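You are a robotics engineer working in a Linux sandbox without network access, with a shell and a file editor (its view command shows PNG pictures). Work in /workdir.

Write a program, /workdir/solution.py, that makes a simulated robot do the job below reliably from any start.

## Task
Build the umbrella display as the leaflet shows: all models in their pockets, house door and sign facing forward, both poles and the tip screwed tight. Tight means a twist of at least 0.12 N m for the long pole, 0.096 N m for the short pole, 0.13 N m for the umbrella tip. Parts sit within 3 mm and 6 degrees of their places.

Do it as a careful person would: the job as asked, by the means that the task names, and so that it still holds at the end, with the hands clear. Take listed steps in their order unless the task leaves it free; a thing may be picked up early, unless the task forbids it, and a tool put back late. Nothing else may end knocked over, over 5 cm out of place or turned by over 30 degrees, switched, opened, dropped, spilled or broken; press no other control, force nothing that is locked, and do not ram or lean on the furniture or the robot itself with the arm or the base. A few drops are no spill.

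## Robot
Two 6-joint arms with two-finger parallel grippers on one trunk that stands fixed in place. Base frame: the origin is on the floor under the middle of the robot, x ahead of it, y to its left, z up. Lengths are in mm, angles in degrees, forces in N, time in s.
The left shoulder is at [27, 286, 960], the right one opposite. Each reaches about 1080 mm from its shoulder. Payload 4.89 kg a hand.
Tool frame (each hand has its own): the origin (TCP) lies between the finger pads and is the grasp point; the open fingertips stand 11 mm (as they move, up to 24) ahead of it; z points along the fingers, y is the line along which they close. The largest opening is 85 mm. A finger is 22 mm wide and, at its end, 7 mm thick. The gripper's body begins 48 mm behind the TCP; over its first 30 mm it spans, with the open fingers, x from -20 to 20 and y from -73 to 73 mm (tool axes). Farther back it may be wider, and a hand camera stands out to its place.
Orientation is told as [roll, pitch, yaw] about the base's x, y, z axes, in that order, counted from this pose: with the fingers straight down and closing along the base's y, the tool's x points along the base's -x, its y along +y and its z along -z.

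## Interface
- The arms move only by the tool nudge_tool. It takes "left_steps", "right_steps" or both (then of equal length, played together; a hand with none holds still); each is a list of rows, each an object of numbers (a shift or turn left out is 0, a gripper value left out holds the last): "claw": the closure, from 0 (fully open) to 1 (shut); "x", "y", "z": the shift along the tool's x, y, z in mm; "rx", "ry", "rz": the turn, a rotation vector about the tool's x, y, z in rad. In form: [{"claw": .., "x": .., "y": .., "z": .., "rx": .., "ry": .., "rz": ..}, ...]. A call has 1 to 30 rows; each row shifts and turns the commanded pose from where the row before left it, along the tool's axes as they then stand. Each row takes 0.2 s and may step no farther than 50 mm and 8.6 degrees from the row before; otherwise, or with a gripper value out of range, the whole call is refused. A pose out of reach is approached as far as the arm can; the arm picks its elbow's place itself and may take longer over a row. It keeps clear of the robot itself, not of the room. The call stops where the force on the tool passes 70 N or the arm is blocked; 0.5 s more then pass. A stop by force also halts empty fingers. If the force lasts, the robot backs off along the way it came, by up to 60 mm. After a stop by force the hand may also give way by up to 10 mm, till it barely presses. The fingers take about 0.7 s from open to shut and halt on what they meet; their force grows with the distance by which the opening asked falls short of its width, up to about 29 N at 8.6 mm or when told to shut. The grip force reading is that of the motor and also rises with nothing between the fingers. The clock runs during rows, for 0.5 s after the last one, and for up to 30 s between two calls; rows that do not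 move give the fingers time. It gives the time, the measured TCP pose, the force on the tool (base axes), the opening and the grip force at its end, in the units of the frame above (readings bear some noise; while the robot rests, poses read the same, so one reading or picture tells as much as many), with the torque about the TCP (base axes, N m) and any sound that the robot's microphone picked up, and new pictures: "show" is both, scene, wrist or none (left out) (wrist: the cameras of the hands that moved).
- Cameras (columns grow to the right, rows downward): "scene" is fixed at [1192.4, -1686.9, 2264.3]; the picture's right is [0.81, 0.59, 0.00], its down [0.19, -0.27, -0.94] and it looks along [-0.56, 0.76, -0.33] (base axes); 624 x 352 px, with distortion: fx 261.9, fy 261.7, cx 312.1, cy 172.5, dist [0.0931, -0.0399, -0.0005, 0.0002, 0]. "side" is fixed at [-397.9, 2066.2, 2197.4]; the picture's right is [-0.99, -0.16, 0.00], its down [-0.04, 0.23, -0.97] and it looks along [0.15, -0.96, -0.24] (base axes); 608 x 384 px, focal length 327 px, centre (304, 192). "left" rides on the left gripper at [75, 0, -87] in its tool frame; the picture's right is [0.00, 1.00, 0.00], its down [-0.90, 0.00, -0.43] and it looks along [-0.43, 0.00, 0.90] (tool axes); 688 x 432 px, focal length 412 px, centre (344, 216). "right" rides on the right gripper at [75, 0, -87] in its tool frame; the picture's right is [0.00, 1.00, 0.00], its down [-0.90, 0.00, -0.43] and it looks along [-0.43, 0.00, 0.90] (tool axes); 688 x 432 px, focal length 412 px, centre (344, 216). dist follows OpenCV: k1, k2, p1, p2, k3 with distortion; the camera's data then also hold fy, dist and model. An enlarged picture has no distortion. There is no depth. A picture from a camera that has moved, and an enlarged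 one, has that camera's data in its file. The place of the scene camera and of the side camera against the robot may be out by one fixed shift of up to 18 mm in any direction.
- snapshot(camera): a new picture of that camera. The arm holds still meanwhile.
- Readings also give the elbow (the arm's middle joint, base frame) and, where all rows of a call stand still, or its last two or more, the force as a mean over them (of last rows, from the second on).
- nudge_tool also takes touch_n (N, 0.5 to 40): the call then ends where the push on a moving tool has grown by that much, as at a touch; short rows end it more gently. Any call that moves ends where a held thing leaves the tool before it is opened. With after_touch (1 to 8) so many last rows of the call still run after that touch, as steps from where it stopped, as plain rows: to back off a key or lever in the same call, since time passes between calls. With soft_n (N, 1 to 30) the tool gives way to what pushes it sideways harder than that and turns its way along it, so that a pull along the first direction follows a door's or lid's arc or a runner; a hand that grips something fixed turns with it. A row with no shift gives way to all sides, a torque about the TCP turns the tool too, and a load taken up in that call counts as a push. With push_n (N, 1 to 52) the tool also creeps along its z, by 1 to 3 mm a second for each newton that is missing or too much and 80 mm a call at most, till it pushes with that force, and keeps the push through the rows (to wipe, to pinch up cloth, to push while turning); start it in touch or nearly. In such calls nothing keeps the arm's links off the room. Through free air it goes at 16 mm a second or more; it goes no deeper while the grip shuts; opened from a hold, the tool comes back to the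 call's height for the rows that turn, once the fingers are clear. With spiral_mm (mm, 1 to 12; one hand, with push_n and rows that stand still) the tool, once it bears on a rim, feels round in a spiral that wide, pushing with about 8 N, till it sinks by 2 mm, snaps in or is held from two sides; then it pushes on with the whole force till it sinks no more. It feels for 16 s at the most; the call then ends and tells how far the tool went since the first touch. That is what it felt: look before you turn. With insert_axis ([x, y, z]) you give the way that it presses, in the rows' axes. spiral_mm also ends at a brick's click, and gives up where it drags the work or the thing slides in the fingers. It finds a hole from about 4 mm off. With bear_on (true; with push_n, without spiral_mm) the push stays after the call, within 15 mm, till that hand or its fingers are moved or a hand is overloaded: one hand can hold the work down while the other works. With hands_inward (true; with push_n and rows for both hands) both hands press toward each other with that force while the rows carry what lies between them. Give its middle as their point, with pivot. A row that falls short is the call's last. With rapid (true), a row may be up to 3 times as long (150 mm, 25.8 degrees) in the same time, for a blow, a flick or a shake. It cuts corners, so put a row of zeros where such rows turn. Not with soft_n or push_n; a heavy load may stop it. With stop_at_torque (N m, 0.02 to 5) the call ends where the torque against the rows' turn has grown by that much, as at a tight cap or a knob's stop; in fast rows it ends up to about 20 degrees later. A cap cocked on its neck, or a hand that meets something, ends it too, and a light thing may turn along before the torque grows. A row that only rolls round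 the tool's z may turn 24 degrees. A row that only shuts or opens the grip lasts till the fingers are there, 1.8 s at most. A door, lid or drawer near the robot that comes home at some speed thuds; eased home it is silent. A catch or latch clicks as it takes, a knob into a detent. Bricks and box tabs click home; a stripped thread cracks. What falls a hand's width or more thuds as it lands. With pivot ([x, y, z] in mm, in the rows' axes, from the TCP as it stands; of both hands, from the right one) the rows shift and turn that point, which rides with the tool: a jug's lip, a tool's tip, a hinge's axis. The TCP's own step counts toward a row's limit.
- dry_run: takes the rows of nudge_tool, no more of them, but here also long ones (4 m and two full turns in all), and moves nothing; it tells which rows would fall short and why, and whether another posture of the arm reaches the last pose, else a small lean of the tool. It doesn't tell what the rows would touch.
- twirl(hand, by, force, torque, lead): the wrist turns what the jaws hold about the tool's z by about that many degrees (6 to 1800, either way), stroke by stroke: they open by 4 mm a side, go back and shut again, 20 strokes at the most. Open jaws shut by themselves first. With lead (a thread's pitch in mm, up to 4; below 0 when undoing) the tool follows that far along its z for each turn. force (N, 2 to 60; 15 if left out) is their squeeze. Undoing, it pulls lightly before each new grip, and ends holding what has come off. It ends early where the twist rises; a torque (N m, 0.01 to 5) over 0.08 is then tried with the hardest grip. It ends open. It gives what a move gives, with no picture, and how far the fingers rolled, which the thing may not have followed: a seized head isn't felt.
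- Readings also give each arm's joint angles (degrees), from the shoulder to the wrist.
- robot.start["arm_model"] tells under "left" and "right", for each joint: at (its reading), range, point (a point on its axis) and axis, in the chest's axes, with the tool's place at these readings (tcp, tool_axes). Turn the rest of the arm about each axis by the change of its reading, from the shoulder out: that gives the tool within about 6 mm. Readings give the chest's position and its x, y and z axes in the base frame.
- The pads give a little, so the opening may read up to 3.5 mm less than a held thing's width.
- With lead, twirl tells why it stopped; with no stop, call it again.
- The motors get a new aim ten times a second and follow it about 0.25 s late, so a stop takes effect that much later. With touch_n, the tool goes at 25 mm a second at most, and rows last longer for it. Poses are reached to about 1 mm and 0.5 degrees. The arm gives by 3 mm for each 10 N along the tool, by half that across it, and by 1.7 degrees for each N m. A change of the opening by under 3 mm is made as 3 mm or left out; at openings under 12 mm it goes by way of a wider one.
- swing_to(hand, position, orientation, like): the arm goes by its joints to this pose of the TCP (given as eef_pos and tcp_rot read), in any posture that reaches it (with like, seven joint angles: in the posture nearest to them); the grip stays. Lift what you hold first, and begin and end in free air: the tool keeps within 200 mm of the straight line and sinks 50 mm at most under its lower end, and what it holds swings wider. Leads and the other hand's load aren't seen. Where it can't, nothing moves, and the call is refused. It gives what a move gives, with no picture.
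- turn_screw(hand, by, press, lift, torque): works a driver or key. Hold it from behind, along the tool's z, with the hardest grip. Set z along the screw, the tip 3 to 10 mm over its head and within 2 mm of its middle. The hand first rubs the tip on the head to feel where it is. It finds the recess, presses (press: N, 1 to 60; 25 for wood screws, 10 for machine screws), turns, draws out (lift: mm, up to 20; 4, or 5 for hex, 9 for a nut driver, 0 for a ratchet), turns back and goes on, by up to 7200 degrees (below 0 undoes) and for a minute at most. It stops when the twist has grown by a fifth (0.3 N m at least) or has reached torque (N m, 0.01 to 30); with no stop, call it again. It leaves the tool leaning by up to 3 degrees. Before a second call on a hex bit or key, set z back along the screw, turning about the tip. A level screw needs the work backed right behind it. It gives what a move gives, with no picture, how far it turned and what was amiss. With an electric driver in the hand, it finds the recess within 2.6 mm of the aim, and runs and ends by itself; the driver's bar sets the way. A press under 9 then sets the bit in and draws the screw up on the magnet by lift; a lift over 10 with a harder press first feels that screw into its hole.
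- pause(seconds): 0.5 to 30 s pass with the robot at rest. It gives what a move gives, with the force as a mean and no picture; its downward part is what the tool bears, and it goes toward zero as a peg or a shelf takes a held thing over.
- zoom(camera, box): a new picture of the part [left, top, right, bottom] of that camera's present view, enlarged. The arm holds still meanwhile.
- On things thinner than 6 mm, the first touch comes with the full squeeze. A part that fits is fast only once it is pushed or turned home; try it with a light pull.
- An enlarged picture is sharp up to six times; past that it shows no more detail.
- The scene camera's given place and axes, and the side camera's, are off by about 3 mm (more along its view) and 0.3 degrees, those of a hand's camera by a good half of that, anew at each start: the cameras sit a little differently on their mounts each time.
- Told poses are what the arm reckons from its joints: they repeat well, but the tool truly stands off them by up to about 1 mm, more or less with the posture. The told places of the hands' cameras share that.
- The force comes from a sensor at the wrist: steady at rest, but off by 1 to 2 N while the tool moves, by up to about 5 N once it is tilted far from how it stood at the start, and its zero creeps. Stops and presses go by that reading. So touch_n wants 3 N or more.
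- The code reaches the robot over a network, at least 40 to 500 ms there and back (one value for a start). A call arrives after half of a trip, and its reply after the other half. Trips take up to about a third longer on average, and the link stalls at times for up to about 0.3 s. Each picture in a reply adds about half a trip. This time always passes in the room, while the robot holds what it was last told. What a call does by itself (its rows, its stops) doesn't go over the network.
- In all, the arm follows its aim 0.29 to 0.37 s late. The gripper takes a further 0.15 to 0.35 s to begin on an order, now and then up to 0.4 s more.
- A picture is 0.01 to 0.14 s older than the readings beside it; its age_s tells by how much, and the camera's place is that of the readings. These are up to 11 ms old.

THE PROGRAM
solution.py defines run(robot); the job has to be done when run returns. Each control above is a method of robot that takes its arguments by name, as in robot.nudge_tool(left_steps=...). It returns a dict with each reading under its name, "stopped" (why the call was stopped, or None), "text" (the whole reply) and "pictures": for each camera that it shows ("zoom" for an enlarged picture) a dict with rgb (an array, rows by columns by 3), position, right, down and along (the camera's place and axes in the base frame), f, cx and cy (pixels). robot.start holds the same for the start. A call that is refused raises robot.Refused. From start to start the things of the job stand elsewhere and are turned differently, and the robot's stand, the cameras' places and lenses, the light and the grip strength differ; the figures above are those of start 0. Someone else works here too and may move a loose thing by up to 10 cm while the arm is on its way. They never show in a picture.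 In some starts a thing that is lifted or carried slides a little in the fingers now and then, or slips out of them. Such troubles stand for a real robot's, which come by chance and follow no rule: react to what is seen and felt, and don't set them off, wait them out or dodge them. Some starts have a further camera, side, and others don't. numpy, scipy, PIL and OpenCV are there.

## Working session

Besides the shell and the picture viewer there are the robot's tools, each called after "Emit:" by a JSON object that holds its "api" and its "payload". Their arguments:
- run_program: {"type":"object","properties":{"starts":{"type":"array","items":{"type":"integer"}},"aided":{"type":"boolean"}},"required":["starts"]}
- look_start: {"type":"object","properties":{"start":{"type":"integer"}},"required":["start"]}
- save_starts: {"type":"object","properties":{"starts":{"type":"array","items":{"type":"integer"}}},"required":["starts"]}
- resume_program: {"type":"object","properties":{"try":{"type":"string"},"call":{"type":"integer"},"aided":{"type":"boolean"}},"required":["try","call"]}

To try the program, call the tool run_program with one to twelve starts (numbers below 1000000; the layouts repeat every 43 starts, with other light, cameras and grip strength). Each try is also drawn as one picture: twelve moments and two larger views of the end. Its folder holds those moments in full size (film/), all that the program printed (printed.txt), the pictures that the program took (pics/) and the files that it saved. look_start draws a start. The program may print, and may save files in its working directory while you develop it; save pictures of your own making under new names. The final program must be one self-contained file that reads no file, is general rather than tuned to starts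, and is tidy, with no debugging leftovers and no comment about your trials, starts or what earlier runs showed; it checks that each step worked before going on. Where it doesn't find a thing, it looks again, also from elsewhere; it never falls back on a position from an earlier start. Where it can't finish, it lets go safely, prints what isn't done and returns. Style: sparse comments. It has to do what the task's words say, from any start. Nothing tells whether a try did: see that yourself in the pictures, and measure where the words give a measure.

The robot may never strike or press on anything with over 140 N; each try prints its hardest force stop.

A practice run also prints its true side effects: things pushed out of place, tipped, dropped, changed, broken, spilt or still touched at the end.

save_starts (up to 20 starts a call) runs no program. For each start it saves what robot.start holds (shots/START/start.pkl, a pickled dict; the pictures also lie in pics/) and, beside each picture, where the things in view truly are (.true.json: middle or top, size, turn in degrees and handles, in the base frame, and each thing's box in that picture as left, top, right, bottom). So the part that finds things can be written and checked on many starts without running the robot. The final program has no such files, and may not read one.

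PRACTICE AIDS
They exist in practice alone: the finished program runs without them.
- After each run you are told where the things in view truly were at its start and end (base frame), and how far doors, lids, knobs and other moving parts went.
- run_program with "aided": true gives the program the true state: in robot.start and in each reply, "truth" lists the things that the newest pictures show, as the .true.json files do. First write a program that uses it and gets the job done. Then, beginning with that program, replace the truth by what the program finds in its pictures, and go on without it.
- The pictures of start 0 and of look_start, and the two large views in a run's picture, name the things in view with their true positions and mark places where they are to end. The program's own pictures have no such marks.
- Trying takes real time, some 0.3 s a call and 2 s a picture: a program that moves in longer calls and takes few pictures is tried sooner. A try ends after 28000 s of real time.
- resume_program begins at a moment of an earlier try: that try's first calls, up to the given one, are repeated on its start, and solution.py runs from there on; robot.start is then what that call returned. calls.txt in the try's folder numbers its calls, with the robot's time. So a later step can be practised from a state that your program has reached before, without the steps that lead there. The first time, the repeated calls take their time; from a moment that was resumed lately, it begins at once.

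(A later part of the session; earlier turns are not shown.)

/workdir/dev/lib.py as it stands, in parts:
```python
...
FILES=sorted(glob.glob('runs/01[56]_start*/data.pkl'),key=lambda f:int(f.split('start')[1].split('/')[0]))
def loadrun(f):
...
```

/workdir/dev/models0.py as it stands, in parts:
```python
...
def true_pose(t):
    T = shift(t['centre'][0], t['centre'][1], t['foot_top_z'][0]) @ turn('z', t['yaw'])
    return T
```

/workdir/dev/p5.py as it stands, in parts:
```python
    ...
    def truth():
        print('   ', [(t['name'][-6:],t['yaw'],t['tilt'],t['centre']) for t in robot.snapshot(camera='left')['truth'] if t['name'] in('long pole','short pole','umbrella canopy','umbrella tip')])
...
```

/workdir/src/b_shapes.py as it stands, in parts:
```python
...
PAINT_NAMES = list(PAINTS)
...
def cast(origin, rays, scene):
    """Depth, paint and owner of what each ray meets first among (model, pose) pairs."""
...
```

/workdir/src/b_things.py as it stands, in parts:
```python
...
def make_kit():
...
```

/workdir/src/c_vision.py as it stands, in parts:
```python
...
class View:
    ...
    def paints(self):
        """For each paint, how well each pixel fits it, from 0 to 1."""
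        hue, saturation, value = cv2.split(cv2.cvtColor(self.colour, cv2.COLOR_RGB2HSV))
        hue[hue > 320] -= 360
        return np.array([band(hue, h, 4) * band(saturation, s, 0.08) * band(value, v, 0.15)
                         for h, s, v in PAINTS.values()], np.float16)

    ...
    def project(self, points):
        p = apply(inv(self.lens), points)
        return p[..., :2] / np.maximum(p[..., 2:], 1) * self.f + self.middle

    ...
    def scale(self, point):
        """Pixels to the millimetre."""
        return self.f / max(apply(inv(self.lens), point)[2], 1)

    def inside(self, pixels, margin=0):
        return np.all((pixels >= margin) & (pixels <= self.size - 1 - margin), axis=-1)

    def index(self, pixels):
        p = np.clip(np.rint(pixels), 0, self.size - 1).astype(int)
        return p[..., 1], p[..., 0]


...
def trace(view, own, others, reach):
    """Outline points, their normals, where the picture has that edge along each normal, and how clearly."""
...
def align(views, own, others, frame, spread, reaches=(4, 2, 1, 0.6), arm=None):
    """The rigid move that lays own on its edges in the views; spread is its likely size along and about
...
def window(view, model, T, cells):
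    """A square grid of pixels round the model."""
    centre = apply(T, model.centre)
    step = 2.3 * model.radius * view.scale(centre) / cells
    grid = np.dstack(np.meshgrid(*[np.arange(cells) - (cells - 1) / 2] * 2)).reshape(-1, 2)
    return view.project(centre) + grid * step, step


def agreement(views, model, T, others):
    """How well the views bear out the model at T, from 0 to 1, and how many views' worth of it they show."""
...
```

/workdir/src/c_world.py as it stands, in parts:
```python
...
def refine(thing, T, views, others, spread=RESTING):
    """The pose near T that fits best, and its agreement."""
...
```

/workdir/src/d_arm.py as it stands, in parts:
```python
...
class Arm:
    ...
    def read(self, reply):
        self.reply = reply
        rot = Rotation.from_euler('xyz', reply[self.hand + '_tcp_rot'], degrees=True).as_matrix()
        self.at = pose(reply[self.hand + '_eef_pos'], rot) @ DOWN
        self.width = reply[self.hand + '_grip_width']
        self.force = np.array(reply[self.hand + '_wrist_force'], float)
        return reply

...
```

View /workdir/pics/m.png

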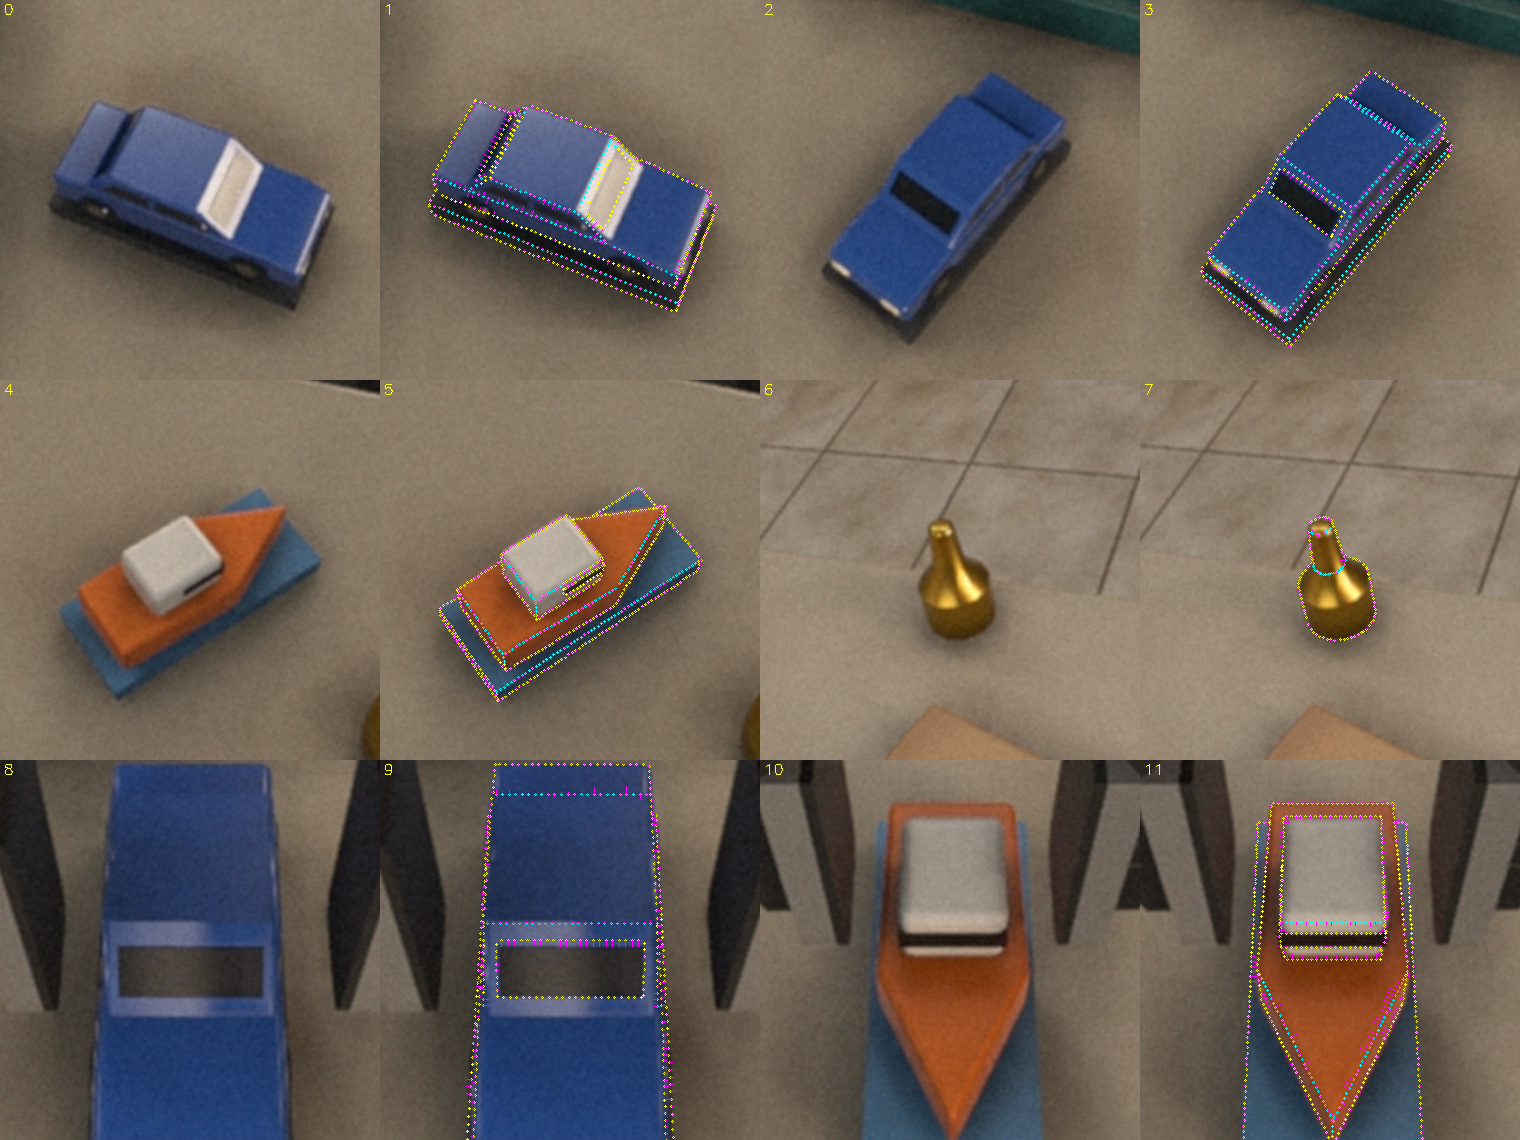

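```bash
cd /workdir && cat dev/t_close.py dev/collect.py | head -80; cat dev/models0.py | head -40
```

```text
exec(open('dev/lib.py').read())
NAME={'house':'display house','boat':'display boat','sign':'display sign','car':'display car','foot ring':'foot ring','long pole':'long pole','short pole':'short pole','canopy':'umbrella canopy','tip':'umbrella tip'}
base,board,parts=make_kit(); K={p.name:p for p in parts}
RUNS=[loadrun(f) for f in FILES]
for r in RUNS:
    T=true_pose(r.truth['display base']); L,R=r.arms['left'],r.arms['right']
    T=align(r.views['base'],[(base.model,T)],[],T,(2,2,.2,.05,.05,1),(4,2,1,.6,.6),L)@T
    align([v for v in r.views['survey'] if v.arm is R],[(base.model,T)],[],T,(.01,)*6,(4,2,1,.6),R); r.base=T
for n in sys.argv[1:]:
    p=K[n]; line=n+': '; t0=time.time()
    for r in RUNS:
        sc=[(base.model,r.base)]+([(board.model,true_pose(r.truth['pole board']))] if 'pole board' in r.truth else [])
        for v in r.views.get(NAME[n],[]):
            # shrink zoom to native resolution
            k=412.4/v.f; v.rgb=cv2.resize(v.rgb,None,fx=k,fy=k,interpolation=cv2.INTER_AREA); k=v.rgb.shape[1]/688; v.f*=k; v.middle=(v.middle+.5)*k-.5; v.size=np.array(v.rgb.shape[1::-1])
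            t=r.truth[NAME[n]]
            q,T=search(p,[v],sc,[],n=='tip')
            if T is None: line+='NONE '; continue
            e=norm(apply(T,p.model.centre)-t['centre']); a=((heading(T)-t['yaw']+p.period/2)%p.period-p.period/2) if p.period else 0
            q2=facing(p,T,[v],sc) if p.two_faced else 0
            line+='%.2f%s%s '%(q,'/%.0f'%q2 if q2 else '','' if e<3.5 and abs(a)<2 else '!!(%s %.0f,%.0f)'%(r.name,e,a))
    print(line,'%.1fs'%(time.time()-t0))

import pickle
def run(robot):
    L, R = Arm(robot, 'left'), Arm(robot, 'right')
    T = {t['name']: t for t in robot.start['truth']}
    data = []
    def snap(A, tag):
        r = robot.snapshot(camera=A.hand)
        for t in r.get('truth', []): T[t['name']] = t
        data.append(dict(tag=tag, hand=A.hand, pic=r['pictures'][A.hand], tool=A.at, width=A.width, q=A.reply[A.hand + '_joint angles']))
        return data[-1]['pic']
    def go(A, P):
        way = A.arc(A.aim, P, 45)
        if way is None: print('unreachable', P[:3, 3]); return False
        s = A.follow(way)
        if s: print('STOP', s, P[:3, 3])
        return True
    for x in (420, 610, 790):
        for A, y in ((L, 280), (R, -100)):
            go(A, shift(x, y, 1075) @ DOWN); snap(A, 'survey')
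    park = {L: shift(450, 560, 1050) @ DOWN, R: shift(450, -520, 1050) @ DOWN}
    go(R, park[R])
    B = np.array(T['display base']['centre'])
    for yaw, tilt in ((-80, 0), (0, 0), (80, 0), (150, 0), (0, 30), (-70, 25)):
        if go(L, pose(B) @ turn('z', yaw) @ turn('y', -tilt) @ DOWN @ shift(-15, 0, -175)): snap(L, 'base')
    cam = {}
    rng = np.random.default_rng(int(B[0] + T['display car']['centre'][0]))
    for A in (L, R):
        for name in ('display house', 'display boat', 'display car', 'display sign', 'foot ring', 'long pole', 'short pole', 'umbrella canopy', 'umbrella tip'):
            if name not in T: print('missing', name); continue
            P = np.array(T[name]['centre'])
            if (P[1] > -20) != (A is L): continue
            n = 0
            for yaw, tilt in ((rng.uniform(-150, 150), 0), (rng.uniform(-50, 50), 20), (0, 30)):
                V = pose(P) @ turn('z', yaw) @ turn('y', -tilt) @ DOWN @ shift(0, 0, -110 - 50 * ('canopy' in name))
                if n < 2 and A.reaches(V):
                    go(A, V); n += 1
                    h = int(T[name]['size'][0] and max(T[name]['size']) * 1.2 + 22)
                    h = min(h, 215)
                    z = robot.zoom(camera=A.hand, box=[int(344 - h * 1.59), 210 - h if h < 210 else 0, int(344 + h * 1.59), 210 + h])
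                    A.read(z) if A.hand + '_eef_pos' in z else None
                    data.append(dict(tag=name, hand=A.hand, pic=z['pictures']['zoom'], tool=A.at, width=A.width))
        go(A, park[A])
    pickle.dump(dict(data=data, truth=T, start={k: v for k, v in robot.start.items() if k != 'pictures'}), open('data.pkl', 'wb'))
# parametrised models for fitting
SPEC = {}
SPEC['base'] = dict(gx=28, ry=-7, ty=-48, hx0=-77.2, hx1=-30.8, hy0=10.8, hy1=53.2, bx0=37.3, bx1=67.7, by0=-0.2, by1=68.2, cx=37.2, cy0=-42.2, cy1=-9.8, sx=56.2, sy0=-78.2, sy1=-61.8, sty=20, stz=39), lambda p: Model(
    box('teal', 100, 85, (0, 19.95)), box('green', (-100, p.gx), (p.ry, 85), (19.9, 20)), box('sky', (p.gx, 100), (p.ry, 85), (19.9, 20)),
    box('grey', 100, (p.ty, p.ry), (19.9, 20)),
    box('teal', (p.hx0, p.hx1), (p.hy0, p.hy1), (19.9, 20.03)), box('teal', (p.bx0, p.bx1), (p.by0, p.by1), (19.9, 20.03)),
    box('teal', p.cx, (p.cy0, p.cy1), (19.9, 20.03)), box('teal', p.sx, (p.sy0, p.sy1), (19.9, 20.03)), stud(20, p.stz, (0, p.sty)))
SPEC['house'] = dict(b=1, px=22, py=20, pz=8, wx=18, wy=16, ez=29, rx=20, ry=18, rz=47, dx=4, dz=22, w0=8, w1=15, wz0=16, wz1=24), lambda p: Model(
    box('green', p.px, p.py, (p.b, p.pz)), box('white', p.wx, p.wy, (p.pz, p.ez)),
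    mirrored('red', 1, [(-p.rx, p.ry, p.ez), (p.rx, p.ry, p.ez), (0, p.ry, p.rz)]),
    box('teal', p.dx, (-p.wy - .3, -15), (p.pz, p.dz)), *[box('sky', (s * p.w0, s * p.w1), (-p.wy - .3, -15), (p.wz0, p.wz1)) for s in (1, -1)])
SPEC['boat'] = dict(b=1, px=14, py=33, pz=8, hz=19, bow=-30, sy=-6, sx=12, ty=28, tx=11, bow0=-30, sx0=12, tx0=11, ty0=28, cx=8, cy0=-4, cy1=15.6, cz=31, bz0=24, bz1=28, by=5), lambda p: Model(
    box('sky', p.px, p.py, (p.b, p.pz)),
    mirrored('orange', 0, [(0, p.bow, p.hz), (p.sx, p.sy, p.hz), (p.tx, p.ty, p.hz), (0, p.bow0, p.pz), (p.sx0, p.sy, p.pz), (p.tx0, p.ty0, p.pz)]),
    box('white', p.cx, (p.cy0, p.cy1), (p.hz, p.cz)), box('black', p.cx + .3, (p.cy0 - .3, p.by), (p.bz0, p.bz1)))
SPEC['car'] = dict(b=1, px=36, py=15, pz=8, z0=10, x0=-34, x1=34, y=14, zr=21, zf=18, xm=14, zm=21, c0=-24, c1=14, cy=13, t0=-17, t1=6, ty=11, tz=31), lambda p: Model(
    box('grey', p.px, p.py, (p.b, p.pz)),
    mirrored('blue', 1, [(p.x0, p.y, p.z0), (p.x1, p.y, p.z0), (p.x0, p.y, p.zr), (p.x1, p.y, p.zf), (p.xm, p.y, p.zm)]),
    mirrored('blue', 1, [(p.c0, p.cy, 20), (p.c1, p.cy, 20), (p.t0, p.ty, p.tz), (p.t1, p.ty, p.tz)]))
SPEC['sign'] = dict(b=1, x=55, y=7, z=40, lx=52, z0=8, z1=37), lambda p: Model(
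    box('teal', p.x, p.y, (p.b, p.z)), box('white', p.lx, (-p.y - .1, -6), (p.z0, p.z1)))
SPEC['ring'] = dict(r=15, z=10, h=4.4), lambda p: Model(lathe('brass', [(p.r, 0), (p.r, p.z)], 32), lathe('black', [(p.h, 9), (p.h, p.z + .03)], 16))
SPEC['long'] = dict(r=8, z=70, t=79), lambda p: Model(lathe('teal', [(p.r, 0), (p.r, p.z)]), stud(p.z, p.t))
SPEC['short'] = dict(r=8, z=50, t=77), lambda p: Model(lathe('white', [(p.r, 0), (p.r, p.z)]), stud(p.z, p.t))
SPEC['tip'] = dict(r=9, z1=10.5, r2=3.6, z2=16.5, r3=2.7, z3=30), lambda p: Model(
    lathe('brass', [(p.r, 0), (p.r, p.z1), (p.r2, p.z2)]), lathe('brass', [(p.r2, p.z2), (p.r3, p.z3)], 16))
def _canopy(p):
    prof = [(p.r0, p.z0), (p.r1, p.z1), (p.r2, p.z2), (p.r3, p.z3)]
    return Model(lathe('teal', prof, 8), *[lathe('white', [(r, z + .2) for r, z in prof], 8, span=(a, a + 45)) for a in (p.w, p.w + 180)],
                 lathe('teal', [(p.hr, 40), (p.hr, p.hz)]), lathe('black', [(p.h, 50), (p.h, p.hz + .03)], 16))
SPEC['canopy'] = dict(r0=82, z0=1, r1=66, z1=21, r2=40, z2=37, r3=12, z3=45, hr=13, hz=57, h=4.4, w=45), _canopy
SPEC['board'] = dict(x=75, y=25, z=10, pr=3.5, pz=20, px=52), lambda p: Model(box('wood', p.x, p.y, (0, p.z)), *[lathe('wood', [(p.pr, p.z), (p.pr, p.pz)], 12, (x, 0)) for x in (-p.px, 0, p.px)])
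TRUE = dict(base='display base', house='display house', boat='display boat', car='display car', sign='display sign', ring='foot ring', long='long pole', short='short pole', tip='umbrella tip', canopy='umbrella canopy', board='pole board')
from types import SimpleNamespace as NS
def build(n, **kw): return SPEC[n][1](NS(**{**SPEC[n][0], **kw}))
def true_pose(t):
    T = shift(t['centre'][0], t['centre'][1], t['foot_top_z'][0]) @ turn('z', t['yaw'])
    return T
```

```bash
cd /workdir && cat > dev/t_paint.py <<'E'
exec(open('dev/lib.py').read())
NAME={'house':'display house','boat':'display boat','sign':'display sign','car':'display car','foot ring':'foot ring','long pole':'long pole','short pole':'short pole','canopy':'umbrella canopy','tip':'umbrella tip'}
base,board,parts=make_kit(); K={p.name:p for p in parts}
RUNS=[loadrun(f) for f in FILES]
for r in RUNS:
    T=true_pose(r.truth['display base']); L,R=r.arms['left'],r.arms['right']
    T=align(r.views['base'],[(base.model,T)],[],T,(2,2,.2,.05,.05,1),(4,2,1,.6,.6),L)@T
    align([v for v in r.views['survey'] if v.arm is R],[(base.model,T)],[],T,(.01,)*6,(4,2,1,.6),R); r.base=T
def stats(n,model,items):
    S={}; E=[]
    for v,T,sc in items:
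        px,_=window(v,model,T,70); px=px[v.inside(px)]; _,paint,own=v.cast(px,[(model,T)]+sc)
        hsv=cv2.cvtColor(v.colour,cv2.COLOR_RGB2HSV)
        for k in set(paint[own==0]):
            ix=v.index(px[(own==0)&(paint==k)]); h=hsv[ix]; h[h[:,0]>320,0]-=360
            S.setdefault(PAINT_NAMES[k],[]).append((v.paints[(k,*ix)].mean(),h))
        p,nn,t,w,d=trace(v,[(model,T)],sc,1.2); near=abs(t-(v.project(p)*nn).sum(1))<.7+.5*v.scale(T[:3,3])
        E.append(((near&(w>.12)&d).sum()/max(d.sum(),1),agreement([v],model,T,sc)[0]))
    E=np.array(E); print(n,'edges',np.percentile(E[:,0],[0,20,50]),'score',np.percentile(E[:,1],[0,20,50]))
    for k,l in S.items():
        H=np.vstack([h for _,h in l]); print('    %-7s like'%k,np.percentile([a for a,_ in l],[0,20,50]).astype(float),'H',np.percentile(H[:,0],[5,50,95]).round(),'S',np.percentile(H[:,1],[5,50,95]),'V',np.percentile(H[:,2],[5,50,95]))
stats('base',base.model,[(v,r.base,[]) for r in RUNS for v in r.views['base']])
for n in NAME:
    p=K[n]; items=[]
    for r in RUNS:
        sc=[(base.model,r.base)]+([(board.model,true_pose(r.truth['pole board']))] if 'pole board' in r.truth else [])
        for v in r.views.get(NAME[n],[]):
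            k=412.4/v.f; v.rgb=cv2.resize(v.rgb,None,fx=k,fy=k,interpolation=cv2.INTER_AREA); k=v.rgb.shape[1]/688; v.f*=k; v.middle=(v.middle+.5)*k-.5; v.size=np.array(v.rgb.shape[1::-1])
            t=r.truth[NAME[n]]
            if t['tilt']>5: continue
            items.append((v,refine(p,true_pose(t),[v],sc)[1],sc))
    stats(n,p.model,items)
E
python dev/t_paint.py
```

```text
base edges [0.82 0.94 0.96] score [0.66 0.87 0.91]
    teal    like [0.79 0.95 0.98] H [177. 185. 190.] S [0.25 0.55 0.75] V [0.36 0.62 0.83]
    green   like [0.75 0.97 0.98] H [82. 89. 93.] S [0.26 0.43 0.45] V [0.91 1.09 1.35]
    sky     like [0.79 0.96 0.97] H [201. 206. 208.] S [0.27 0.53 0.59] V [0.96 1.19 1.45]
    grey    like [0.7  0.83 0.9 ] H [ 20. 224. 275.] S [0.01 0.05 0.23] V [0.45 0.54 0.84]
    steel   like [0.71 0.75 1.  ] H [ 34.  85. 207.] S [0.02 0.13 0.43] V [0.54 0.78 1.56]
house edges [0.87 0.92 0.96] score [0.67 0.85 0.9 ]
    white   like [0.18 0.9  0.96] H [25. 42. 90.] S [0.07 0.14 0.24] V [0.69 1.   1.49]
    green   like [0.91 0.95 0.96] H [70. 85. 94.] S [0.27 0.39 0.44] V [0.51 0.7  0.98]
    red     like [0.94 0.97 0.98] H [ 8. 10. 13.] S [0.51 0.64 0.71] V [0.67 1.03 1.41]
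    teal    like [0.   0.71 0.78] H [ 89. 171. 179.] S [0.1  0.42 0.59] V [0.34 0.45 0.74]
    sky     like [0.   0.02 0.58] H [ 32. 199. 206.] S [0.04 0.24 0.32] V [0.47 0.66 1.02]
boat edges [0.84 0.89 0.92] score [0.68 0.75 0.79]
    white   like [0.83 0.87 0.92] H [21. 37. 48.] S [0.04 0.09 0.46] V [0.88 1.44 1.63]
    sky     like [0.79 0.84 0.87] H [191. 207. 216.] S [0.15 0.43 0.51] V [0.49 0.78 1.04]
    black   like [0.   0.01 0.18] H [14. 22. 31.] S [0.12 0.28 0.6 ] V [0.23 0.51 1.02]
    orange  like [0.84 0.88 0.91] H [17. 22. 24.] S [0.48 0.79 0.85] V [0.73 1.24 1.52]
sign edges [0.83 0.89 0.99] score [0.78 0.86 0.95]
    teal    like [0.89 0.92 0.95] H [166. 185. 188.] S [0.19 0.52 0.61] V [0.39 0.66 0.81]
    white   like [0.89 0.96 1.  ] H [ 30.  40. 163.] S [0.05 0.12 0.18] V [0.78 1.29 1.79]
car edges [0.74 0.81 0.86] score [0.57 0.68 0.74]
    black   like [0.   0.6  0.69] H [ 22. 219. 247.] S [0.04 0.25 0.66] V [0.19 0.32 1.17]
    grey    like [0.62 0.75 0.8 ] H [ -2.  38. 279.] S [0.02 0.09 0.23] V [0.22 0.37 0.61]
    blue    like [0.86 0.91 0.93] H [219. 222. 229.] S [0.18 0.57 0.71] V [0.5  1.   1.23]
foot ring edges [0.87 0.93 0.95] score [0.49 0.89 0.91]
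    black   like [0.45 0.85 0.9 ] H [28. 36. 39.] S [0.44 0.82 0.95] V [0.03 0.26 0.5 ]
    brass   like [0.6  0.96 0.97] H [36. 40. 43.] S [0.51 0.77 0.85] V [0.49 0.75 1.42]
long pole edges [0.79 0.89 0.95] score [0.65 0.72 0.86]
    teal    like [0.62 0.74 0.85] H [ 78. 176. 186.] S [0.13 0.41 0.59] V [0.37 0.53 0.73]
    steel   like [1. 1. 1.] H [ 18.  42. 229.] S [0.01 0.05 0.12] V [0.52 0.9  1.9 ]
short pole edges [0.88 0.93 0.95] score [0.85 0.91 0.93]
    white   like [0.87 0.93 0.97] H [31. 35. 42.] S [0.12 0.19 0.28] V [0.88 1.22 1.7 ]
    steel   like [0.99 1.   1.  ] H [ 21.  36. 220.] S [0.02 0.14 0.26] V [0.58 0.87 1.59]
canopy edges [0.91 0.98 0.99] score [0.89 0.96 0.97]
    teal    like [0.89 0.96 0.97] H [172. 184. 189.] S [0.2  0.5  0.62] V [0.47 0.67 0.94]
    white   like [1. 1. 1.] H [ 33.  38. 136.] S [0.04 0.11 0.17] V [1.11 1.55 1.81]
    black   like [0.64 0.71 0.82] H [162. 184. 189.] S [0.29 0.64 0.84] V [0.05 0.25 0.5 ]
tip edges [0.88 0.92 0.95] score [0.84 0.86 0.88]
    brass   like [0.91 0.92 0.93] H [35. 38. 42.] S [0.47 0.8  0.88] V [0.55 0.72 1.41]
```

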